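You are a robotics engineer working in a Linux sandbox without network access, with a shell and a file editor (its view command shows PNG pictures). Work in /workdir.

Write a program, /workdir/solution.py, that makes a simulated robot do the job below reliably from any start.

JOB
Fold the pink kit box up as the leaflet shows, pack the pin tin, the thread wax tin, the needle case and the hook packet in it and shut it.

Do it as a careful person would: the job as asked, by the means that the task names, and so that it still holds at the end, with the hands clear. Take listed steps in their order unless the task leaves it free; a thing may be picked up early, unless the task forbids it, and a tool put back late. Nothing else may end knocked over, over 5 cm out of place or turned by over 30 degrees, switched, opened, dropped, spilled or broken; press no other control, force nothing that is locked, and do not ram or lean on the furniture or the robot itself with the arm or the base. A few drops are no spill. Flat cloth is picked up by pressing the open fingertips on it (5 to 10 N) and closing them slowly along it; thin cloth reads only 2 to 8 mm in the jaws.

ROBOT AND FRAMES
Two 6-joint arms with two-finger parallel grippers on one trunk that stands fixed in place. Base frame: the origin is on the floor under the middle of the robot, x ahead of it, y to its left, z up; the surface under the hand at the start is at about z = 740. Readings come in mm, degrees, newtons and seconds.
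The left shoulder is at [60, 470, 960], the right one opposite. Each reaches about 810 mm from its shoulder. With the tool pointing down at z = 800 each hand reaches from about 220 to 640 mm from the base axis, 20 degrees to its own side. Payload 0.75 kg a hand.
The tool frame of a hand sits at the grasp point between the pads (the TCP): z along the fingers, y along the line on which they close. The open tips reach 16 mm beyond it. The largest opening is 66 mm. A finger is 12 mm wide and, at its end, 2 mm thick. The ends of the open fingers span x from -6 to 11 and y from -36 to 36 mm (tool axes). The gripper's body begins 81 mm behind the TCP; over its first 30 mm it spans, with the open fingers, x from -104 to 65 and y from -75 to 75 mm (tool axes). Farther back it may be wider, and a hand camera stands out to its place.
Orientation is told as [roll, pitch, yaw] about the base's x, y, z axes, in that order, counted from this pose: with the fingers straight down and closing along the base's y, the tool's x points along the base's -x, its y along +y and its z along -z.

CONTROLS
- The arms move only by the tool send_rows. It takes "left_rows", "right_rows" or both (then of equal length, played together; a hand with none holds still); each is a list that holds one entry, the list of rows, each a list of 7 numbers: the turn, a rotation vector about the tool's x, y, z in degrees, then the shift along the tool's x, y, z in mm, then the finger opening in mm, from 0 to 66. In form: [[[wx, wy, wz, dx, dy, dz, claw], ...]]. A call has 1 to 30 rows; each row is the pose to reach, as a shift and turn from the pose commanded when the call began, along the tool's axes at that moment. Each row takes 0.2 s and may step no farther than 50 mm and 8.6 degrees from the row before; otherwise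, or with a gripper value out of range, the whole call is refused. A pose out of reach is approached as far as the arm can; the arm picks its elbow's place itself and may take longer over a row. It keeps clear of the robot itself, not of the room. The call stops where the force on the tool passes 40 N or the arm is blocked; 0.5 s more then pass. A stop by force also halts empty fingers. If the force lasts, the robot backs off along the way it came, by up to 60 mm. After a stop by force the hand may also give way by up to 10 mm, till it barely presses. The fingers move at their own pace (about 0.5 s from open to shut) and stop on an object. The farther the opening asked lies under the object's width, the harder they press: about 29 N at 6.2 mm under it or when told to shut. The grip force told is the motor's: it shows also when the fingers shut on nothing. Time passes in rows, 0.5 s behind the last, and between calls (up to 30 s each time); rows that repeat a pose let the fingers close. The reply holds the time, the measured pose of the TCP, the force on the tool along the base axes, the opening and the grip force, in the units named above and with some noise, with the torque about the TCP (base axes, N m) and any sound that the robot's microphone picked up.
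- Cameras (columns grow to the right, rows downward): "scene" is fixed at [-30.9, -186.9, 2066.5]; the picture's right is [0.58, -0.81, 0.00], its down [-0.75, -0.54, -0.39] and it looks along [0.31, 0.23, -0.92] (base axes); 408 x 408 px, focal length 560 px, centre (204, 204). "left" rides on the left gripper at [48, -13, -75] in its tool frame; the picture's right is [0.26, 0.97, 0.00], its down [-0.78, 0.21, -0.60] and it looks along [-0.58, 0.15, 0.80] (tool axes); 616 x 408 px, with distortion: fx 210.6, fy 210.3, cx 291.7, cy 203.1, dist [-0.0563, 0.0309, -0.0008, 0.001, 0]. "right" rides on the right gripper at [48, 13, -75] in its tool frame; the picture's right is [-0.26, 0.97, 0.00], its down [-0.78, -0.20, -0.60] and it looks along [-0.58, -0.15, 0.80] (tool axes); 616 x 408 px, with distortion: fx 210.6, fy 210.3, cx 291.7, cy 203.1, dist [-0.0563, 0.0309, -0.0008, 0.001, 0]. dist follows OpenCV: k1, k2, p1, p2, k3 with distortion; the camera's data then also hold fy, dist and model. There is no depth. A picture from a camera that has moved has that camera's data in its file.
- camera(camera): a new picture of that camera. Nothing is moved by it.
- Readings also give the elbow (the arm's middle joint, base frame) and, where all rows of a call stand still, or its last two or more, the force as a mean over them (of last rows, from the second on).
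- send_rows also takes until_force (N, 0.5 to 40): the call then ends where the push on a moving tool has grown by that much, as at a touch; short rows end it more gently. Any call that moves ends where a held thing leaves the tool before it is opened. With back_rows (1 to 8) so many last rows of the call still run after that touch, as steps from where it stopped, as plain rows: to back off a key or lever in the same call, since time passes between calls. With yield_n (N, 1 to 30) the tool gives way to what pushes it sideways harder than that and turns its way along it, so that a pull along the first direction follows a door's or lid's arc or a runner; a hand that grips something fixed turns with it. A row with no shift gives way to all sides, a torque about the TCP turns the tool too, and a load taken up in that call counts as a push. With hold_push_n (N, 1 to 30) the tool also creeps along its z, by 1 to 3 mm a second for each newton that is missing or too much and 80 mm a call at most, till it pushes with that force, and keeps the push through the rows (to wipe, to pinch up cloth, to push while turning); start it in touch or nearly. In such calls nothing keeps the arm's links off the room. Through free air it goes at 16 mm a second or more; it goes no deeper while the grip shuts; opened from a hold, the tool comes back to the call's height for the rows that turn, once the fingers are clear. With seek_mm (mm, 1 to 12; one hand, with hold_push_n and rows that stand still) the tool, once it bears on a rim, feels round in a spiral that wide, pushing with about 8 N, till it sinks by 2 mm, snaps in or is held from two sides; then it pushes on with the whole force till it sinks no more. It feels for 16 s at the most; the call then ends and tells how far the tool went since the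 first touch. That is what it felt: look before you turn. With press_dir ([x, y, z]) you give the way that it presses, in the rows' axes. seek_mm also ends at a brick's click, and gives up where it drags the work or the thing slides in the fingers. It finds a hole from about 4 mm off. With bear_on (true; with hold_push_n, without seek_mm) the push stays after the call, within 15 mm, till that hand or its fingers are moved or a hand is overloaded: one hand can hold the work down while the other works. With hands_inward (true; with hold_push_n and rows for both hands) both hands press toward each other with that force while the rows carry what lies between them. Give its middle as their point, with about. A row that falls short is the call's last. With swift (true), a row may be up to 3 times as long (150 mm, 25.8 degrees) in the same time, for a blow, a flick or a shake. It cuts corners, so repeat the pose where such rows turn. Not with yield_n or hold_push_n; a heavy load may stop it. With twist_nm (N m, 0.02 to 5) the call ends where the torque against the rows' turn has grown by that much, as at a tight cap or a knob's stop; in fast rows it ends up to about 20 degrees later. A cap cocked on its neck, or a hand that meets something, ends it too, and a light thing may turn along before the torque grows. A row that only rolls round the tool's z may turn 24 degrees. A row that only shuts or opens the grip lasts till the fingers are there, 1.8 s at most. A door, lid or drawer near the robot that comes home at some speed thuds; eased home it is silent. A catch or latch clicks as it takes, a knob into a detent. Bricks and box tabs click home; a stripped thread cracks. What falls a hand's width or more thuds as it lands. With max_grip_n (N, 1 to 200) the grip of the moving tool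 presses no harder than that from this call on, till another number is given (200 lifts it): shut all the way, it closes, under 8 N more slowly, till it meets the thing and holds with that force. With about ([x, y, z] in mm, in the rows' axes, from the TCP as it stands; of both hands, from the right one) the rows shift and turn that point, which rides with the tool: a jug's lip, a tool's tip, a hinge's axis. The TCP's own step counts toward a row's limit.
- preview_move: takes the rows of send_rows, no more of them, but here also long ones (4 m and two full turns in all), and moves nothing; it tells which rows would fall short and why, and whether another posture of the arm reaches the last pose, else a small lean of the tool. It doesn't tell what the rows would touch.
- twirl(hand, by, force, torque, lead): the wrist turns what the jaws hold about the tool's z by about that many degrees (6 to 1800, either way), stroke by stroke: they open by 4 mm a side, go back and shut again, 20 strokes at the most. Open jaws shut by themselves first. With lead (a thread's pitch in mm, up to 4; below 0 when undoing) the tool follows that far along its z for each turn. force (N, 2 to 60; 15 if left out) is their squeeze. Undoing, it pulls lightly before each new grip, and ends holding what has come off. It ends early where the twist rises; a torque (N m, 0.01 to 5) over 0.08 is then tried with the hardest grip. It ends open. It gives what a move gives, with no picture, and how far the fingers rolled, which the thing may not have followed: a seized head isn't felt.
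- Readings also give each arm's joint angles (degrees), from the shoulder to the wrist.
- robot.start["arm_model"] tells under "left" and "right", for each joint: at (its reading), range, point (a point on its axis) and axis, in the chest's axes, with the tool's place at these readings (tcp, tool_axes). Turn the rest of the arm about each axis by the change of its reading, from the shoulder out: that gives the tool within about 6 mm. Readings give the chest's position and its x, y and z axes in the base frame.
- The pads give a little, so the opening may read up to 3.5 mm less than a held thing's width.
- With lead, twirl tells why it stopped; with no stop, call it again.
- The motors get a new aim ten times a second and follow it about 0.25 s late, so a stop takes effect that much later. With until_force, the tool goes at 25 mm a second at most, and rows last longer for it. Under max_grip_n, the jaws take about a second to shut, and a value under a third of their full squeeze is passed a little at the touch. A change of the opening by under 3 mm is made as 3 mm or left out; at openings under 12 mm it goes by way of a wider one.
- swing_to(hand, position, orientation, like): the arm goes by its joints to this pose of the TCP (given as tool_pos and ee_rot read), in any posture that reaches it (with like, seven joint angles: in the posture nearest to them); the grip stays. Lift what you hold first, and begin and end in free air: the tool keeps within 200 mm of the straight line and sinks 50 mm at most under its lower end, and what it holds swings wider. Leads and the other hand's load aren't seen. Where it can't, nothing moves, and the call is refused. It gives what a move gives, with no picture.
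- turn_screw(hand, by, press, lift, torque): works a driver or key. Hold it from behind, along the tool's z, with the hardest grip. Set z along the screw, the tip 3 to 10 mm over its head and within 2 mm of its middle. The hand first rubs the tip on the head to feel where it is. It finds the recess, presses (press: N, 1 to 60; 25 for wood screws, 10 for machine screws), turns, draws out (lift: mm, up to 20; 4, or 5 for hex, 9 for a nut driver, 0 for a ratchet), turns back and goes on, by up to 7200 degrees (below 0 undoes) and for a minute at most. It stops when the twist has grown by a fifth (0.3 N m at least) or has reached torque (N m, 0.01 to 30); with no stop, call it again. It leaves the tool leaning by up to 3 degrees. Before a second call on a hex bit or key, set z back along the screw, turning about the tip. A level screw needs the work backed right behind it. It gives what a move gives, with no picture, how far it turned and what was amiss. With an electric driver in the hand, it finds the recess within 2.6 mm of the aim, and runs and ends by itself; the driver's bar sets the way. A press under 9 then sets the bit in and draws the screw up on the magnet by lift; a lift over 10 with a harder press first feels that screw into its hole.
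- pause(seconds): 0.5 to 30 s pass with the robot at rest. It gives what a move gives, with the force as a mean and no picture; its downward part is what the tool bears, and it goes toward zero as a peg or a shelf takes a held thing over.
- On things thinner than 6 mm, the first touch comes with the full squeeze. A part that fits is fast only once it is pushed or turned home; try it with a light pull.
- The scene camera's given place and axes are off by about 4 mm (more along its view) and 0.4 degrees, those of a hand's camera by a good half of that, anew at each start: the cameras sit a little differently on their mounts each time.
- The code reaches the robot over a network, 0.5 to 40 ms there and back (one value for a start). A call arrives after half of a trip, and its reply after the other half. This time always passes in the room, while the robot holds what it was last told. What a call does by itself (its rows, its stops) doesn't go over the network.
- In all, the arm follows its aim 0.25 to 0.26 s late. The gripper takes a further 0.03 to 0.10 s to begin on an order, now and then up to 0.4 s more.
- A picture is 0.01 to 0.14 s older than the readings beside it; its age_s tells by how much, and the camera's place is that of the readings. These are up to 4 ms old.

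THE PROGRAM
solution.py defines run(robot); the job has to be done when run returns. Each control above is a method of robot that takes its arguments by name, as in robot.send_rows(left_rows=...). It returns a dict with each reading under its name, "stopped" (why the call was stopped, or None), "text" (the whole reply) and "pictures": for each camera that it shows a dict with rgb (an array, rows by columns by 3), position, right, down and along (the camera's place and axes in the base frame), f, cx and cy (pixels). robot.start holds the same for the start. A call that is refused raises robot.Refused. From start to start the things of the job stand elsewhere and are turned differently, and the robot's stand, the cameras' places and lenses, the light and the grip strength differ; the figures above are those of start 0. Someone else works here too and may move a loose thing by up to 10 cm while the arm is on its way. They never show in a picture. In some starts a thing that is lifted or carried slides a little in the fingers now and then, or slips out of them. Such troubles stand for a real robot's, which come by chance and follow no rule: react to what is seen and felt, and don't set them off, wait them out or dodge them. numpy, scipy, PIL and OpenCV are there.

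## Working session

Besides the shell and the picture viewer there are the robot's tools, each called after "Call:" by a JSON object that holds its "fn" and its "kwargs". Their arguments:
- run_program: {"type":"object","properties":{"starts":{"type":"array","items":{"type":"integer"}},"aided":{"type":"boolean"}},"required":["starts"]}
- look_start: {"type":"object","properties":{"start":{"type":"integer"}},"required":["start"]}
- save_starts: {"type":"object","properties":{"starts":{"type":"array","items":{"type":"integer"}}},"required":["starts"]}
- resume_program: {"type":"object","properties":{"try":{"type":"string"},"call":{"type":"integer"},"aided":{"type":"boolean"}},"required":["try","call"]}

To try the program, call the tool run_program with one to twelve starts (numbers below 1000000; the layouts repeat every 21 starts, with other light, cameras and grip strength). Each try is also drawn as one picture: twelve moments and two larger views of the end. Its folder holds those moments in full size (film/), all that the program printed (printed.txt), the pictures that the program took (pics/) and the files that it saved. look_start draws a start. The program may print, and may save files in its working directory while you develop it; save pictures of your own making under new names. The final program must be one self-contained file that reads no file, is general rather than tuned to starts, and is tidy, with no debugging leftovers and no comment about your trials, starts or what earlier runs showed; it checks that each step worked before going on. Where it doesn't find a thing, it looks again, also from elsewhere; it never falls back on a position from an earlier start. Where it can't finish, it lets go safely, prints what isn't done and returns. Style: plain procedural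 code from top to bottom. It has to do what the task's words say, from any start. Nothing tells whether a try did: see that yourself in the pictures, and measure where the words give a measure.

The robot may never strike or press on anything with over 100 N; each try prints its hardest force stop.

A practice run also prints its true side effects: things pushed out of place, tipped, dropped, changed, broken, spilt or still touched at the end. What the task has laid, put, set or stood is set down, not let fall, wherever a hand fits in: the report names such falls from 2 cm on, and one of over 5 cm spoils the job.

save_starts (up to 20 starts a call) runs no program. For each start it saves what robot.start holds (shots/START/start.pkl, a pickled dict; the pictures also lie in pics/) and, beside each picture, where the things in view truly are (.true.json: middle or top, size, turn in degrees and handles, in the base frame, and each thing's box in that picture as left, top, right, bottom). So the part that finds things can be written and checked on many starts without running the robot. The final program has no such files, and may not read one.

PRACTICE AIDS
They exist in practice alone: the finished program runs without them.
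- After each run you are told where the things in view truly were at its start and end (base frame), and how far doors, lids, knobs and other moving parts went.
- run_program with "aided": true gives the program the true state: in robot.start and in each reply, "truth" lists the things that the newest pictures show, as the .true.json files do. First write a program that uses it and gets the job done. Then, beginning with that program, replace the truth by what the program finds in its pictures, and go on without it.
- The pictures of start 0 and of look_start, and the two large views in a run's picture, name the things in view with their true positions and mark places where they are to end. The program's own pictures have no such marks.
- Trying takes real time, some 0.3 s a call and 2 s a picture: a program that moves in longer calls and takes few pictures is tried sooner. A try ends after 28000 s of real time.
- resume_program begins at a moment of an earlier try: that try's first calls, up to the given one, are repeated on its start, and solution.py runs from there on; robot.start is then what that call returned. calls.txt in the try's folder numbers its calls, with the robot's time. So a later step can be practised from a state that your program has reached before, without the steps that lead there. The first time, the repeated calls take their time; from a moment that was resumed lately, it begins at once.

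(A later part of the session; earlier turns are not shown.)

View /workdir/view/a.png

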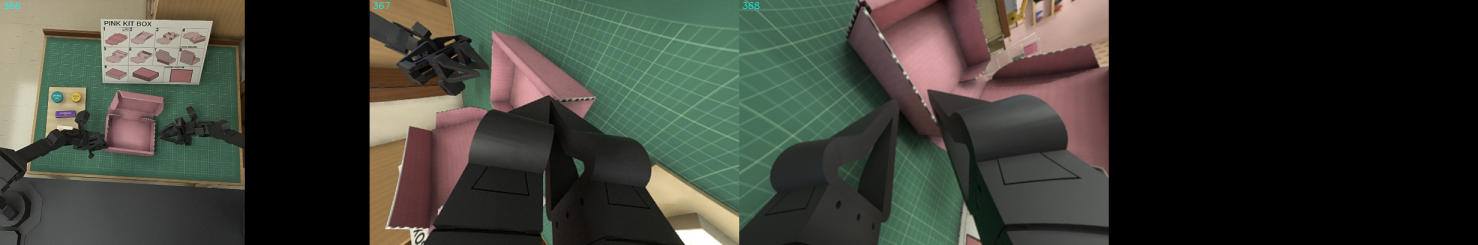

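```bash
cd /workdir; ls; wc -l src/*.py dev/*.py; cat src/a_head.py
```

```text
dev
pics
runs
shots
solution.py
src
start0
view
  249 src/a_head.py
  299 src/b_vision.py
  237 src/c_motion.py
  331 src/d_strokes.py
   65 src/dbg.py
  258 src/e_steps.py
  109 src/g_close.py
   55 dev/base0.py
   29 dev/cal0.py
   38 dev/cal1.py
   42 dev/common.py
   70 dev/e.py
   28 dev/kin.py
    8 dev/lib.py
    8 dev/mk.py
   12 dev/plan1.py
   15 dev/rect.py
   14 dev/servo.py
   16 dev/shape.py
   10 dev/sheet.py
   20 dev/stiff.py
  101 dev/v0.py
 2014 total
"""Fold the pink kit box, pack the four notions in it and shut it."""
import re
from collections import namedtuple
from itertools import product

import cv2
import numpy as np
from scipy.ndimage import map_coordinates
from scipy.spatial import cKDTree
from scipy.spatial.distance import cdist
from scipy.spatial.transform import Rotation

TABLE = 740.0
HANDS = ("left", "right")
UP = np.array([0.0, 0.0, 1.0])


class Trouble(Exception):
    """A step did not work and cannot be mended."""


class Mishap(Exception):
    """A stroke went wrong and may be tried again."""


# ---------------------------------------------------------------- geometry

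def vec(*parts):
    return np.array(parts, float)


def unit(v):
    return np.asarray(v, float) / np.linalg.norm(v)


def turn(rotvec):
    """Rotation matrix of a rotation vector in degrees."""
    return cv2.Rodrigues(np.radians(np.asarray(rotvec, float)))[0]


def rotvec(R):
    return Rotation.from_matrix(R).as_rotvec(degrees=True)


def rot_y(deg):
    c, s = np.cos(np.radians(deg)), np.sin(np.radians(deg))
    return np.array([[c, 0, s], [0, 1, 0], [-s, 0, c]])


def rot_z(deg):
    c, s = np.cos(np.radians(deg)), np.sin(np.radians(deg))
    return np.array([[c, -s, 0], [s, c, 0], [0, 0, 1]])


def wrap(deg):
    return (deg + 180) % 360 - 180


def tool_axes(along, closing):
    """Tool axes with the fingers along one direction, closing as near as may be along another."""
    z = unit(along)
    y = unit(closing - z * (z @ closing))
    return np.stack([np.cross(y, z), y, z], 1)


# ---------------------------------------------------------------- the arms

SIDE = {"left": 1, "right": -1}
UPPER_ARM, ELBOW_OFFSET, FOREARM, WRIST = 300.0, 59.55, 300.0, 199.7


def shoulder(hand):
    return vec(60, 470 * SIDE[hand], 960)


def forward(hand, q):
    """Pose of the TCP at the six joint angles q."""
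    s = -SIDE[hand]
    upper = rot_z(s * q[0]) @ rot_y(q[1])
    fore = upper @ rot_y(q[2])
    R = fore @ rot_z(s * q[3]) @ rot_y(q[4]) @ rot_z(s * q[5])
    return shoulder(hand) + upper @ vec(ELBOW_OFFSET, 0, UPPER_ARM) + FOREARM * fore[:, 2] + WRIST * R[:, 2], R


def inverse(hand, p, R):
    """Joint angles for a pose of the TCP; beyond reach, those of the stretched arm."""
    s = -SIDE[hand]
    w = p - WRIST * R[:, 2] - shoulder(hand)
    upper, offset = np.hypot(UPPER_ARM, ELBOW_OFFSET), np.arctan2(ELBOW_OFFSET, UPPER_ARM)
    bend = np.arccos(np.clip((w @ w - upper ** 2 - FOREARM ** 2) / (2 * upper * FOREARM), -1, 1))
    lift = np.arctan2(np.hypot(w[0], w[1]), w[2]) - np.arctan2(FOREARM * np.sin(bend), upper + FOREARM * np.cos(bend))
    waist, lift, elbow = np.degrees([np.arctan2(w[1], w[0]), lift - offset, bend + offset])
    M = (rot_z(waist) @ rot_y(lift + elbow)).T @ R
    roll, pitch, spin = np.degrees([np.arctan2(M[1, 2], M[0, 2]), np.arccos(np.clip(M[2, 2], -1, 1)),
                                    np.arctan2(M[2, 1], -M[2, 0])])
    return vec(s * waist, lift, elbow, s * roll, pitch, s * spin)


def joint_margin(hand, p, R):
    """Degrees by which a pose stays inside the joint ranges and away from the arm's singular postures."""
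    q = inverse(hand, p, R)
    return min(68 - q[1], (q[2] - 42) / 2, 170 - q[2], 170 - abs(q[3]), q[4] - 10, 124 - q[4], 172 - abs(q[5]))


# ---------------------------------------------------------------- the hands

TIP = vec(2.8, 0, 16)


def fingertip(finger, claw):
    """Middle of a fingertip's inner edge in the tool frame; finger is +1 or -1, or 0 for the point between them."""
    return TIP + vec(0, finger * claw / 2, 0)


def finger_edges(finger, claw):
    """Points along the four long edges of a finger, or of both."""
    tip = np.array([(-2, 0, 16), (7.5, 0, 16), (-2, 2.3, 16), (7.5, 2.3, 16)])
    root = np.array([(-23, 3, -44), (27, 3, -44), (-20, 27, -44), (22, 27, -44)])
    points = (tip + (root - tip) * np.linspace(0, 1, 61)[:, None, None]).reshape(-1, 3) + vec(0, claw / 2, 0)
    return np.vstack([points * [1, s, 1] for s in ([finger] if finger else [-1, 1])])


FINGER_BALLS = np.array([(2.8, 1.5, 12, 5), (2.8, 4, 0, 9), (8, 8, -15, 11), (-4, 8, -15, 11), (14, 14, -38, 16),
                         (-12, 14, -38, 16), (8, 15, -60, 18), (-8, 15, -60, 18)])
BODY_BALLS = np.array([(x, y, -82, 20) for x in (-10, 10) for y in (-62, -35, 0, 35, 62)] + [
    (-12, 0, -113, 33), (-55, 0, -120, 16), (-80, 0, -115, 30), (-100, 0, -112, 31), (50, 13, -79, 18),
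    (50, -13, -79, 18), (0, 0, -150, 38), (0, 0, -195, 40)])
FINGERS = 2 * len(FINGER_BALLS)


def hand_balls(hand, p, R, claw):
    """Centres and radii of balls that cover the fingers (they come first), the gripper and the forearm."""
    finger = FINGER_BALLS + [0, claw / 2, 0, 0]
    balls = np.vstack([finger, finger * [1, -1, 1, 1], BODY_BALLS])
    q = inverse(hand, p, R)
    forearm = rot_z(-SIDE[hand] * q[0]) @ rot_y(q[1] + q[2])[:, 2]
    return (np.vstack([balls[:, :3] @ R.T + p, p - WRIST * R[:, 2] - np.outer([50, 100, 150, 200], forearm)]),
            np.r_[balls[:, 3], 32, 32, 35, 35])


def gap_between(a, b):
    return (cdist(a[0], b[0]) - a[1][:, None] - b[1]).min()


# ---------------------------------------------------------------- the blank

CARD = 2.8


def both_halves(half):
    return half + [(-x, y) for x, y in half[::-1]]


def blank_panels():
    """Each panel's parent, a point of its crease, its direction from the crease and its outline, lying flat.

    The box frame has its origin under the middle of the floor and its y toward the lid."""
    panels = {
        "floor": (None, None, None, both_halves([(96.4, -71.6), (96.4, 71.6)])),
        "front": ("floor", (0, -71.6), (0, -1), both_halves([(96.4, -119.7), (96.4, -71.6)])),
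        "rim": ("front", (0, -119.7), (0, -1), both_halves([(94.2, -126.4), (94.6, -119.7)])),
        "inner": ("rim", (0, -126.4), (0, -1), both_halves(
            [(36, -170.9), (37.7, -173.7), (69.8, -173.7), (71.5, -170.9), (91.4, -170.9), (94.2, -126.4)])),
        "back": ("floor", (0, 71.6), (0, 1), both_halves([(96.4, 71.6), (96.4, 119.7)])),
        "lid": ("back", (0, 119.7), (0, 1), both_halves([(92, 119.7), (92, 252.7)])),
        "flap": ("lid", (0, 252.7), (0, 1), both_halves([(87.8, 252.7), (76.3, 292.2)]))}
    pairs = {
        "side": ("floor", (96.4, 0), (1, 0), [(96.4, -68.3), (144.4, -68.3), (144.4, 68.3), (96.4, 68.3)]),
        "front ear": ("side", (0, -68.3), (0, -1),
                      [(99.7, -126.6), (133, -126.6), (142.9, -106.7), (142.9, -68.3), (99.7, -68.3)]),
        "back ear": ("side", (0, 68.3), (0, 1),
                     [(99.7, 68.3), (142.9, 68.3), (142.9, 103.3), (133, 122.6), (99.7, 122.6)]),
        "wing": ("lid", (92, 0), (1, 0),
                 [(92, 124.3), (102, 127.5), (109.5, 132.7), (116, 140), (132.2, 171), (132.2, 229.6), (92, 245.8)])}
    for s in (-1, 1):
        for name, (parent, crease, way, outline) in pairs.items():
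            panels[name, s] = ((parent, s) if parent in pairs else parent, (s * crease[0], crease[1]),
                               (s * way[0], way[1]), [(s * x, y) for x, y in outline][::s])
    return panels


PANELS = blank_panels()
NAMES = list(PANELS)
INDEX = {name: i for i, name in enumerate(NAMES)}


def blank_samples():
    """A map of the flat blank (half millimetres), and points with tangents along every panel's outline."""
    layout = np.full((1000, 640), -1, np.int16)
    rows = []
    for i, name in enumerate(NAMES):
        outline = np.array(PANELS[name][3], float)
        cv2.fillPoly(layout, [np.round((outline + [160, 190]) * 32).astype(np.int32)], i, shift=4)
        for a, b in zip(outline, np.roll(outline, -1, 0)):
            n = max(1, int(np.linalg.norm(b - a) / 2))
            rows += [(i, *(a + (b - a) * (k + 0.5) / n), 0, *unit(b - a), 0) for k in range(n)]
    rows = np.array(rows)
    return layout, rows[:, 0].astype(int), rows[:, 1:4], rows[:, 4:7]


def carried_by(name):
    return [] if name == "floor" else [name] + carried_by(PANELS[name][0])


LAYOUT, EDGE_PANEL, EDGE_POINT, EDGE_TANGENT = blank_samples()
MOVED_BY = np.array([[crease in carried_by(name) for crease in NAMES] for name in NAMES])


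def panel_frames(angles):
    """For each panel the turn and shift that take it from the flat blank to its place in the box frame."""
    R, t = np.zeros((len(NAMES), 3, 3)), np.zeros((len(NAMES), 3))
    R[0], t[0] = np.eye(3), UP * CARD / 2
    for i in range(1, len(NAMES)):
        parent, crease, way, _ = PANELS[NAMES[i]]
        j, fold, c = INDEX[parent], turn(vec(way[1], -way[0], 0) * angles[i]), vec(*crease, 0)
        R[i], t[i] = R[j] @ fold, t[j] + R[j] @ (c - fold @ c)
    return R, t


def panel_at(x, y):
    """Number of the panel at points of the flat blank, or -1."""
    return LAYOUT[np.clip((y + 190) * 2 + 0.5, 0, 999).astype(int), np.clip((x + 160) * 2 + 0.5, 0, 639).astype(int)]


def cast(frames, origin, rays):
    """How far along each ray it first meets the card (inf where it does not)."""
    depth = np.full(len(rays), np.inf)
    for i, (R, t) in enumerate(zip(*frames)):
        o, d = (origin - t) @ R, rays @ R
        for face in (-CARD / 2, CARD / 2):
            k = (face - o[2]) / np.where(abs(d[:, 2]) < 1e-9, 1e-9, d[:, 2])
            hit = (panel_at(o[0] + k * d[:, 0], o[1] + k * d[:, 1]) == i) & (k > 0)
            depth = np.where(hit, np.minimum(depth, k), depth)
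    return depth


def card_cloud(angles, without=()):
    """Points that cover the card, but for some panels, in the box frame."""
    x, y = (grid.ravel() for grid in np.meshgrid(np.arange(-144, 145, 6.0), np.arange(-170, 292, 6.0)))
    panel = np.r_[panel_at(x, y), EDGE_PANEL[::2]]
    keep = ~np.isin(panel, [-1] + [INDEX[name] for name in without])
    R, t = panel_frames(angles)
    return np.einsum("nij,nj->ni", R[panel[keep]], np.vstack([np.c_[x, y, 0 * x], EDGE_POINT[::2]])[keep]) + t[panel[keep]]


def panel_point(angles, name, spot):
    """Where a spot of the flat blank lies in the box frame, and the axes of its panel."""
    R, t = (part[INDEX[name]] for part in panel_frames(angles))
    return R @ vec(*spot, 0) + t, R
```

```bash
cd /workdir; cat src/b_vision.py
```

```text
# ---------------------------------------------------------------- pictures

def camera_given(picture):
    axes = np.stack([picture["right"], picture["down"], picture["along"]], 1)
    return np.array(picture["position"], float), Rotation.from_matrix(axes).as_matrix()


def lens(picture):
    K = np.array([[picture["f"], 0, picture["cx"] - 0.5], [0, picture.get("fy", picture["f"]), picture["cy"] - 0.5],
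                  [0, 0, 1]])
    return K, np.array(picture.get("dist", np.zeros(5)), float)


def undistort(picture, pixels):
    """Pixels as points of the ideal image plane, one unit before the camera."""
    if len(pixels) == 0:
        return np.zeros((0, 2))
    pixels = np.array(pixels, float).reshape(-1, 1, 2)
    return cv2.undistortPointsIter(pixels, *lens(picture), None, None, (3, 15, 1e-4)).reshape(-1, 2)


def colours(picture):
    """The smoothed picture and its log ratios red/green and blue/green, balanced on the cutting mat."""
    image = cv2.GaussianBlur(picture["rgb"].astype(np.float32), (0, 0), 0.9) + 2
    red, blue = np.log(image[..., 0] / image[..., 1]), np.log(image[..., 2] / image[..., 1])
    mat = (red < -0.25) & (red > -0.65) & (blue < -0.1) & (blue > -0.45) & (image[..., 1] > 50)
    if mat.sum() > 1500:
        red, blue = red - np.median(red[mat]) - 0.44, blue - np.median(blue[mat]) - 0.23
    return image, red, blue


def card_and_mat(image, red, blue):
    card = (red > 0.14) & (red < 0.6) & (blue > -0.12) & (blue < 0.13) & (image[..., 0] > 70)
    return card, (red < -0.17) & (blue < -0.08) & (image[..., 1] > 35)


def find_edges(picture, layer, least, bright, dark):
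    """Edges of a layer between two masks, on the ideal image plane, with normals toward the dark side."""
    gx, gy = (cv2.Sobel(layer, cv2.CV_32F, *d) / 8 for d in ((1, 0), (0, 1)))
    strength = np.hypot(gx, gy)
    rows, cols = (i + 4 for i in np.nonzero(strength[4:-4, 4:-4] > least))
    pixels, peak = np.stack([cols, rows], 1).astype(float), strength[rows, cols]
    normals = -np.stack([gx[rows, cols], gy[rows, cols]], 1) / peak[:, None]

    def beside(values, step, order=0):
        return map_coordinates(values, (pixels + step * normals).T[::-1], order=order, mode="nearest")

    before, after = beside(strength, -1, 1), beside(strength, 1, 1)
    keep = (peak > before) & (peak >= after) & beside(bright, -2.5) & beside(dark, 2.5)
    shift = 0.5 * (before - after) / np.minimum(before - 2 * peak + after, -1e-6)
    pixels, normals = (pixels + shift[:, None] * normals)[keep], normals[keep]
    points = undistort(picture, pixels)
    along = undistort(picture, pixels + normals[:, ::-1] * [-1, 1]) - points
    return points, along[:, ::-1] * [1, -1] / np.linalg.norm(along, axis=1, keepdims=True)


def card_edges(picture):
    image, red, blue = colours(picture)
    return find_edges(picture, image[..., 0], 5, *card_and_mat(image, red, blue))


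# ---------------------------------------------------------------- the estimate
# One Gaussian estimate holds the box's pose, its crease angles, and the errors of the arms and cameras.

def state_slots():
    sizes = {"box": 6, "creases": len(NAMES), "scene": 6}
    for hand in HANDS:
        sizes.update({(hand, "offset"): 6, (hand, "play"): 6, (hand, "mount"): 6, (hand, "sag"): 2})
    ends = np.cumsum(list(sizes.values()))
    return {name: np.arange(end - n, end) for (name, n), end in zip(sizes.items(), ends)}, ends[-1]


SLOT, STATE_SIZE = state_slots()
PLAY = vec(0.3, 0.15, 0.2, 0.3, 0.3, 0.35)
state = {}


def begin_estimate(start):
    spread = np.zeros(STATE_SIZE)
    spread[SLOT["box"]] = [30, 30, 0.1, 0.03, 0.03, 8]
    spread[SLOT["creases"]] = 0.1
    spread[SLOT["scene"]] = [4, 4, 7, 0.4, 0.4, 0.4]
    for hand in HANDS:
        spread[SLOT[hand, "offset"]] = [1.5, 1.5, 1.5, 3, 3, 3]
        spread[SLOT[hand, "play"]] = PLAY
        spread[SLOT[hand, "mount"]] = [2, 2, 3.5, 0.3, 0.3, 0.3]
        spread[SLOT[hand, "sag"]] = 0.7
        p, R = read_pose(start, hand)
        o, C = camera_given(start["pictures"][hand])
        state["mount", hand] = (o - p) @ R, R.T @ C
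    state["mean"], state["cov"] = np.zeros(STATE_SIZE), np.diag(spread ** 2)


def read_pose(reply, hand):
    R = Rotation.from_euler("xyz", reply[hand + "_ee_rot"], degrees=True).as_matrix()
    return np.array(reply[hand + "_tool_pos"], float), R @ np.diag([-1.0, 1.0, -1.0])


def reset(slots, mean, spread):
    """Forget what is known of some entries of the estimate."""
    state["cov"][slots, :] = state["cov"][:, slots] = 0
    state["mean"][slots], state["cov"][slots, slots] = mean, np.square(spread)


def loosen(slots, spread):
    state["cov"][slots, slots] += np.square(spread)


def joint_error(hand, q, x):
    """True minus read joint angles."""
    error = x[SLOT[hand, "offset"]] + x[SLOT[hand, "play"]]
    error[1:3] += x[SLOT[hand, "sag"]] * (np.sin(np.radians([q[1] + 11, q[1] + q[2]])) - 0.8)
    return error


def true_from_read(hand, p, R, x=None):
    q = inverse(hand, p, R)
    return forward(hand, q + joint_error(hand, q, state["mean"] if x is None else x))


def box_pose(x=None):
    box = (state["mean"] if x is None else x)[SLOT["box"]]
    return box[:3] + UP * TABLE, turn([box[3], box[4], 0]) @ rot_z(box[5])


def angle(name):
    return state["mean"][SLOT["creases"][INDEX[name]]]


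def creases(changed=()):
    """All crease angles, some of them changed."""
    angles = state["mean"][SLOT["creases"]].copy()
    for name, value in dict(changed).items():
        angles[INDEX[name]] = value
    return angles


def camera_pose(view, x=None):
    """Where the camera of a view truly was."""
    x = state["mean"] if x is None else x
    if view["camera"] == "scene":
        (o, C), error = camera_given(view["picture"]), x[SLOT["scene"]]
        return o + error[:3], turn(error[3:]) @ C
    hand = view["camera"]
    (p, R), (o, C), error = true_from_read(hand, *view["read"], x), state["mount", hand], x[SLOT[hand, "mount"]]
    return p + R @ (o + error[:3]), R @ turn(error[3:]) @ C


def camera_in_box(view, x):
    (o, C), (b, B) = camera_pose(view, x), box_pose(x)
    return (o - b) @ B, B.T @ C


def camera_jacobian(view, x):
    """How the camera's place and axes in the box frame change with the estimate."""
    camera = view["camera"]
    own = [SLOT["scene"]] if camera == "scene" else [SLOT[camera, part] for part in ("offset", "mount", "sag")]
    o, C = camera_in_box(view, x)
    J = np.zeros((6, STATE_SIZE))
    for i in np.concatenate([SLOT["box"], *own]):
        o1, C1 = camera_in_box(view, x + 0.01 * (np.arange(STATE_SIZE) == i))
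        W = C1 @ C.T
        J[:, i] = np.r_[o1 - o, W[2, 1], W[0, 2], W[1, 0]] / 0.01
    if camera != "scene":
        J[:, SLOT[camera, "play"]] = J[:, SLOT[camera, "offset"]]
    return J


def model_outline(frames, o, C, f):
    """The box's outline as a camera sees it: panels, points in the box frame, image points and outward normals."""
    R, t = frames[0][EDGE_PANEL], frames[1][EDGE_PANEL]
    eye = np.einsum("nij,ni->nj", R, o - t) - EDGE_POINT
    rim_seen = eye[:, 0] * EDGE_TANGENT[:, 1] - eye[:, 1] * EDGE_TANGENT[:, 0] > 0
    flat = EDGE_POINT + np.outer(np.sign(eye[:, 2]) * np.where(rim_seen, -1, 1), UP * CARD / 2)
    points = np.einsum("nij,nj->ni", R, flat) + t
    seen, tangent = (points - o) @ C, np.einsum("nij,nj->ni", R, EDGE_TANGENT) @ C
    image = seen[:, :2] / np.maximum(seen[:, 2:], 1)
    along = tangent[:, :2] - image * tangent[:, 2:]
    normals = along[:, ::-1] * [-1, 1] * np.sign(eye[:, 2:]) / (np.linalg.norm(along, axis=1, keepdims=True) + 1e-9)
    k = np.nonzero((seen[:, 2] > 20) & (abs(image) < 2.2).all(1))[0]
    k = k[np.isinf(cast(frames, o, np.c_[image[k] + normals[k] * 1.5 / f, np.ones(len(k))] @ C.T))]
    return EDGE_PANEL[k], points[k], image[k], normals[k]


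def edge_residuals(view, x, reach):
    """Match the view's edges to the model: residuals (pixels), their Jacobian, and which of them matched."""
    (edge, edge_normal), f = view["edges"], view["picture"]["f"]
    frames = panel_frames(x[SLOT["creases"]])
    o, C = camera_in_box(view, x)
    panel, points, image, normals = model_outline(frames, o, C, f)
    if len(panel) == 0 or len(edge) == 0:
        return np.zeros(0), np.zeros((0, STATE_SIZE)), np.zeros(0, bool)
    gap, j = cKDTree(np.c_[image * f, normals * reach]).query(np.c_[edge * f, edge_normal * reach])
    panel, points, image, normals = panel[j], points[j], image[j], normals[j]
    gradient = np.c_[normals, -(normals * image).sum(1)] @ C.T * f / ((points - o) @ C[:, 2:])
    J = np.c_[-gradient, np.cross(gradient, points - o)] @ camera_jacobian(view, x)
    for i in range(1, len(NAMES)):
        _, crease, way, _ = PANELS[NAMES[i]]
        axis, pivot = frames[0][i] @ vec(way[1], -way[0], 0), frames[0][i] @ vec(*crease, 0) + frames[1][i]
        J[:, SLOT["creases"][i]] = np.radians(np.cross(points - pivot, gradient) @ axis) * MOVED_BY[panel, i]
    return ((image - edge) * normals).sum(1) * f, J, gap < reach


def fit_view(view, x=None, scales=(16, 10, 6, 4, 2.5, 1.5, 1, 1)):
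    """The estimate as one view would change it: mean, covariance, and the number of edge points explained."""
    prior, information = state["mean"], np.linalg.inv(state["cov"])
    x = (prior if x is None else x).copy()
    for scale in scales:
        residual, J, matched = edge_residuals(view, x, 3 * scale + 6)
        weight = matched / (1 + (residual / scale) ** 2) ** 2 / (10 * scale ** 2)
        H = information + J.T @ (J * weight[:, None])
        x -= np.linalg.solve(H, J.T @ (weight * residual) + information @ (x - prior))
    return x, np.linalg.inv(H), int((matched & (abs(residual) < 1.5)).sum())


def fit_fingers(hand, picture, claw):
    """Learn where a hand's camera sits from the outline of the fingertips; tells whether they were made out."""
    image = colours(picture)[0]
    dark = (image.max(2) < 110) & (np.ptp(image, axis=2) < 22)
    edge, edge_normal = find_edges(picture, image.mean(2), 5, ~dark, dark)
    corners = np.array([(-9.7, 2.2, -6), (-2, 0, 16), (7.5, 0, 16), (7.5, 3.2, 16), (12.1, 12.2, -6)]) + [0, claw / 2, 0]
    lines = [(s, corners[i] * [1, s, 1], corners[i + 1] * [1, s, 1]) for s in (-1, 1) for i in (0, 1, 3)]
    points = np.vstack([np.linspace(a, b, 24)[2:-2] for _, a, b in lines])
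    tangents = np.repeat([s * (b - a) for s, a, b in lines], 20, 0)
    (o, C), slots, f = state["mount", hand], SLOT[hand, "mount"], picture["f"]
    prior, information, x = state["mean"], np.linalg.inv(state["cov"]), state["mean"].copy()
    for scale in (8, 5, 3, 2, 1, 1):
        eye, axes = o + x[slots[:3]], turn(x[slots[3:]]) @ C
        seen, tangent = (points - eye) @ axes, tangents @ axes
        image = seen[:, :2] / seen[:, 2:]
        normals = (tangent[:, :2] - image * tangent[:, 2:])[:, ::-1] * [-1, 1]
        normals /= np.linalg.norm(normals, axis=1, keepdims=True)
        gap, j = cKDTree(np.c_[edge * f, edge_normal * 25]).query(np.c_[image * f, normals * 25])
        residual = ((image - edge[j]) * normals).sum(1) * f
        gradient = np.c_[normals, -(normals * image).sum(1)] @ axes.T * f / seen[:, 2:]
        J = np.zeros((len(points), STATE_SIZE))
        J[:, slots] = np.c_[-gradient, np.radians(np.cross(gradient, points - eye))]
        weight = (gap < 3 * scale + 3) / (1 + (residual / scale) ** 2) ** 2 / (3 * scale ** 2)
        H = information + J.T @ (J * weight[:, None])
        x -= np.linalg.solve(H, J.T @ (weight * residual) + information @ (x - prior))
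    found = ((gap < 5) & (abs(residual) < 1)).reshape(6, -1).mean(1).min() > 0.4
    if found:
        state["mean"], state["cov"] = x, np.linalg.inv(H)
    return found


def make_view(camera, picture, reply):
    return {"camera": camera, "picture": picture, "edges": card_edges(picture),
            "read": None if camera == "scene" else read_pose(reply, camera)}



def pixels_of(view, points):
    """Where points of the base frame lie in a view's picture; those behind the camera or far aside, outside it."""
    o, C = camera_pose(view)
    seen = (np.reshape(points, (-1, 3)) - o) @ C
    pixels = cv2.projectPoints(seen, np.zeros(3), np.zeros(3), *lens(view["picture"]))[0].reshape(-1, 2)
    pixels[(seen[:, 2] < 5) | (abs(seen[:, :2]).max(1) > 2.2 * seen[:, 2])] = -99
    return pixels


def on_plane(view, layer, xs, ys, z):
    """A layer of a picture as it lies on a level plane; rows go along x and columns along y."""
    grid = np.stack(np.meshgrid(xs, ys, [z], indexing="ij"), -1)
    return cv2.remap(layer.astype(np.float32), pixels_of(view, grid).astype(np.float32).reshape(len(xs), -1, 2), None,
                     cv2.INTER_LINEAR)


def box_candidates(view, yaws, cell=6):
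    """Places (x, y, yaw) at which the card, folded as it is, covers most of the pink in a view; the best first."""
    image, red, blue = colours(view["picture"])
    card, hidden = card_and_mat(image, red, blue)[0], (image.max(2) < 110) & (np.ptp(image, axis=2) < 22)
    xs, ys = np.arange(-120, 960, cell), np.arange(-840, 780, cell)
    pink = on_plane(view, np.where(card, 1, np.where(hidden, 0, -1)), xs, ys, TABLE)
    eye, cloud, found = camera_pose(view)[0] - box_pose()[0], card_cloud(creases()), []
    for yaw in yaws:
        points = cloud @ rot_z(yaw).T
        cells = np.round((points[:, :2] - np.outer(points[:, 2] / eye[2], eye[:2])) / cell).astype(int)
        shadow = np.zeros(np.ptp(cells, axis=0) + 1, np.float32)
        shadow[tuple((cells - cells.min(0)).T)] = 1
        cover = cv2.matchTemplate(pink, cv2.morphologyEx(shadow, cv2.MORPH_CLOSE, np.ones((3, 3))), cv2.TM_CCORR)
        corner = np.unravel_index(cover.argmax(), cover.shape) - cells.min(0)
        found.append((cover.max(), vec(xs[0] + corner[0] * cell, ys[0] + corner[1] * cell, yaw)))
    return [place for _, place in sorted(found, key=lambda entry: -entry[0])]


def box_is_near(place, spread):
    reset(SLOT["box"][[0, 1, 5]], place, [spread, spread, spread / 2])


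def find_box(view, yaws):
    """Search a whole view for the box; tells the share of the card's edges that the place found explains."""
    fits = []
    for place in box_candidates(view, yaws)[:5]:
        box_is_near(place, 12)
        fits.append(fit_view(view))
    state["mean"], state["cov"], explained = max(fits, key=lambda fit: fit[2])
    return explained / max(len(view["edges"][0]), 100)
```

```bash
cd /workdir; cat src/c_motion.py
```

```text
# ---------------------------------------------------------------- moving
# The joints are springs with friction: each is led by its friction's width in the way it is going,
# and aimed beyond its place by as much as makes the fingertips push with the force that is wanted.

FRICTION = vec(0.12, 0.88, 0.38, 0.2, 0.27, 0.2)
STIFFNESS = vec(145, 210, 320, 35, 80, 8)
Pose = namedtuple("Pose", "p R claw force", defaults=(np.zeros(3),))


def begin(robot):
    state.clear()
    state["robot"], state["reply"] = robot, robot.start
    for hand in HANDS:
        restart_command(hand)
        state["claw", hand] = float(np.clip(robot.start[hand + "_gripper_width"], 0, 66))
    begin_estimate(robot.start)


def read_joints(hand):
    return inverse(hand, *read_pose(state["reply"], hand))


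def restart_command(hand):
    state["command", hand] = read_pose(state["reply"], hand)
    state["aim", hand], state["force", hand] = read_joints(hand), np.zeros(3)
    state["lead", hand], state["bias", hand], state["hold", hand] = np.zeros(6), np.zeros(6), None


def hand_pose(hand):
    """Where the hand truly is."""
    return Pose(*true_from_read(hand, *read_pose(state["reply"], hand)), state["reply"][hand + "_gripper_width"])


def aimed_pose(hand):
    """Where the hand was last sent."""
    return Pose(*true_from_read(hand, *forward(hand, state["aim", hand])), state["claw", hand], state["force", hand])


def joints_for(hand, pose):
    """The joint readings at which the hand truly has this pose."""
    q = inverse(hand, pose.p, pose.R)
    return q - joint_error(hand, q - joint_error(hand, q, state["mean"]), state["mean"])


def give(hand, q, force):
    """By how many degrees each joint gives while the fingertips push with this force."""
    if not force.any():
        return np.zeros(6)
    tips = [p + R @ TIP for p, R in (forward(hand, q + step) for step in np.vstack([np.zeros(6), np.eye(6) / 100]))]
    return np.degrees(np.degrees((tips[1:] - tips[0]) @ force / 10) / STIFFNESS)


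def between(a, b, step, degrees):
    """Evenly spaced poses from a (left out) to b."""
    swing = rotvec(a.R.T @ b.R)
    n = int(np.ceil(max(1e-6, np.linalg.norm(b.p - a.p) / step, np.linalg.norm(swing) / degrees,
                        np.linalg.norm(b.force - a.force) / 4)))
    return [Pose(a.p + (b.p - a.p) * k, a.R @ turn(swing * k), a.claw + (b.claw - a.claw) * k,
                 a.force + (b.force - a.force) * k) for k in np.arange(1, n + 1) / n]


def send(tracks, **options):
    """Play tracks of (joint readings, opening, force) for one hand or both."""
    rows = {hand: [Pose(*state["command", hand], state["claw", hand])] for hand in tracks}
    last = {hand: state["aim", hand] + give(hand, state["aim", hand], state["force", hand]) for hand in tracks}
    for k in range(max(map(len, tracks.values()))):
        steps = {}
        for hand, track in tracks.items():
            q, claw, force = track[min(k, len(track) - 1)]
            state["aim", hand], state["claw", hand], state["force", hand] = q, float(np.clip(claw, 0, 66)), force
            q = q + give(hand, q, force)
            state["lead", hand], last[hand] = np.clip(state["lead", hand] + 12 * (q - last[hand]), -FRICTION, FRICTION), q
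            target = Pose(*forward(hand, q + state["lead", hand] - state["bias", hand]), state["claw", hand])
            steps[hand] = between(rows[hand][-1], target, 48, 8.4)
        for hand, poses in steps.items():
            rows[hand] += poses + poses[-1:] * (max(map(len, steps.values())) - len(poses))
    for hand in tracks:
        reset(SLOT[hand, "play"], 0, PLAY)
    play({hand: rows[hand][1:] for hand in tracks}, options)


def play(rows, options):
    """Send rows of read poses; card that merely slides out from between open fingers does not end the move."""
    while any(rows.values()):
        arguments, done = {}, 30
        for hand in rows:
            (p, R), part = state["command", hand], rows[hand][:done]
            arguments[hand + "_rows"] = [[np.r_[rotvec(R.T @ row.R), (row.p - p) @ R, np.clip(row.claw, 0, 66)].tolist()
                                          for row in part]]
            state["command", hand] = part[-1][:2]
        reply = state["reply"] = state["robot"].send_rows(**arguments, **options)
        slid = re.search(r"row (\d+).*left the tool", reply["stopped"] or "")
        if slid and len(rows) == 1 and part[int(slid[1]) - 1].claw > 3:
            done = int(slid[1])
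            state["command", hand] = read_pose(reply, hand)
            rows[hand][done:done] = between(Pose(*state["command", hand], part[done - 1].claw), part[done - 1], 48, 8.4)
        elif reply["stopped"] or "commanded pose is now" in reply["text"]:
            for hand in rows:
                restart_command(hand)
            raise Mishap(reply["stopped"] or "the arm fell short")
        rows = {hand: rows[hand][done:] for hand in rows}


def line_track(hand, poses, step, degrees=4):
    last, track = aimed_pose(hand), []
    for pose in poses:
        track += [(joints_for(hand, at), at.claw, at.force) for at in between(last, pose, step, degrees)]
        last = pose
    return track


def move(hand, *poses, step=10, degrees=4, **options):
    """Move along straight lines."""
    send({hand: line_track(hand, poses, step, degrees)}, **options)


def joint_path(hand, poses):
    """Poses along a way that is straight in the joints between the given ones."""
    path = []
    for a, b in zip(poses, poses[1:]):
        q0, q1 = inverse(hand, a.p, a.R), inverse(hand, b.p, b.R)
        rough = [forward(hand, q0 + (q1 - q0) * k / 6) for k in range(7)]
        n = 1 + int(sum(max(np.linalg.norm(v[0] - u[0]) / 30, np.linalg.norm(rotvec(u[1].T @ v[1])) / 7)
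                        for u, v in zip(rough, rough[1:])))
        path += [Pose(*forward(hand, q0 + (q1 - q0) * k), a.claw + (b.claw - a.claw) * k) for k in np.arange(1, n + 1) / n]
    return path


def swing(hand, *poses):
    """Move through free air, ending gently."""
    path = joint_path(hand, [aimed_pose(hand), *poses])
    path[-1:] = between(([aimed_pose(hand)] + path)[-2], path[-1], 10, 3)
    send({hand: [(joints_for(hand, pose), pose.claw, pose.force) for pose in path]})
    state["bias", hand] += 0.5 * (read_joints(hand) - state["aim", hand])


def set_claw(hand, claw, **options):
    send({hand: [(state["aim", hand], claw, state["force", hand])] * 2}, **options)


def take_view(camera):
    return make_view(camera, state["robot"].camera(camera=camera)["pictures"][camera], state["reply"])


def other_guesses():
    """The estimate with one of its least known entries shifted."""
    spread = np.sqrt(np.diag(state["cov"]))
    for i in np.argsort(-spread)[:3]:
        for shift in (-2, 2) * int(spread[i] > 4):
            yield state["mean"] + shift * state["cov"][i] / spread[i]


def look(camera):
    """Take a picture and bring the estimate up to date with it."""
    view = take_view(camera)
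    mean, cov, view["explained"] = fit_view(view)
    for guess in other_guesses():
        if view["explained"] < 0.85 * len(view["edges"][0]) - 10:
            mean, cov, view["explained"] = max((mean, cov, view["explained"]), fit_view(view, guess), key=lambda fit: fit[2])
    if view["explained"] < 0.5 * len(view["edges"][0]) - 30:
        raise Mishap("the box is not where it was expected")
    state["mean"], state["cov"] = mean, cov
    return view


# ---------------------------------------------------------------- finding room

PLATFORM_EDGE, PLATFORM_TOP = 183.0, 835.0
LEAFLET_FOOT, LEAFLET_FACE, LEAFLET_HALF = vec(615, 0, TABLE), vec(-0.84, 0, 0.545), 240.0


def other(hand):
    return HANDS[hand == "left"]


def leaning(spin, lean, toward):
    """Tool axes: the fingers down, turned by spin, then tipped by lean so that they point toward a heading."""
    return turn(rot_z(toward) @ vec(0, -lean, 0)) @ rot_z(spin) @ np.diag([-1.0, 1.0, -1.0])


def parked(hand):
    return Pose(vec(270, 370 * SIDE[hand], 1010), leaning(0, 0, 0), 66)


def room_around(balls, press=0):
    """Clearance from the leaflet, of all but the fingers from the table, and of the hand as it is aimed for
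    pressing down from the robot's platform."""
    c, r = balls
    platform = np.hypot(np.maximum(c[:, 0] - PLATFORM_EDGE, 0), np.maximum(c[:, 2] - 2.5 * press - PLATFORM_TOP, 0)) - r
    leaflet = np.maximum((c - LEAFLET_FOOT) @ LEAFLET_FACE, abs(c[:, 1]) - LEAFLET_HALF) - r
    return min(platform.min(), leaflet.min(), (c[:, 2] - r)[FINGERS:].min() - TABLE)


def card_tree(shapes, without=()):
    """A search tree over the raised card at some sets of crease angles."""
    b, B = box_pose()
    cloud = np.vstack([card_cloud(angles, without) for angles in shapes])
    return cKDTree(np.vstack([cloud[cloud[:, 2] > 6], -100 * UP]) @ B.T + b)


def room_from_card(balls, tree, first=0):
    return (tree.query(balls[0][first:])[0] - balls[1][first:]).min()


def travel(hand, pose):
    """Bring a hand through free air to a pose, by the most direct way that has room."""
    start, tree = aimed_pose(hand)._replace(force=np.zeros(3)), card_tree([creases()])
    rest = hand_balls(other(hand), *hand_pose(other(hand))[:3])

    def room(at):
        balls = hand_balls(hand, *at[:3])
        low = (balls[0][:, 2] - balls[1]).min() - TABLE - 30 * (at.p[1] > 130)
        return min(room_around(balls), gap_between(balls, rest) - 8, room_from_card(balls, tree), low,
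                   4 * joint_margin(hand, at.p, at.R) + 25)

    def via(at, rise, out):
        return at._replace(p=at.p + UP * rise + unit((shoulder(hand) - at.p) * [1, 1, 0]) * out)

    ways = [[pose]] + [[via(start, *shift), via(pose, *shift), pose] for shift in (
        (40, 0), (80, 0), (50, 60), (120, 30), (110, 110), (200, 60))]
    ways += [[via(start, *shift), parked(hand), via(pose, *shift), pose] for shift in ((60, 20), (150, 40))]
    enough, widest = min(18, room(start) - 1, room(pose) - 1), (-np.inf, None)
    for way in ways:
        widest = max(widest, (min(map(room, joint_path(hand, [start, *way]))), way), key=lambda entry: entry[0])
        if widest[0] >= enough:
            break
    if widest[0] < min(enough, 0):
        raise Mishap(f"the {hand} hand finds no free way")
    swing(hand, *widest[1])


def park(*hands):
    for hand in hands or HANDS:
        if np.linalg.norm(aimed_pose(hand).p - parked(hand).p) > 15:
            travel(hand, parked(hand))
```

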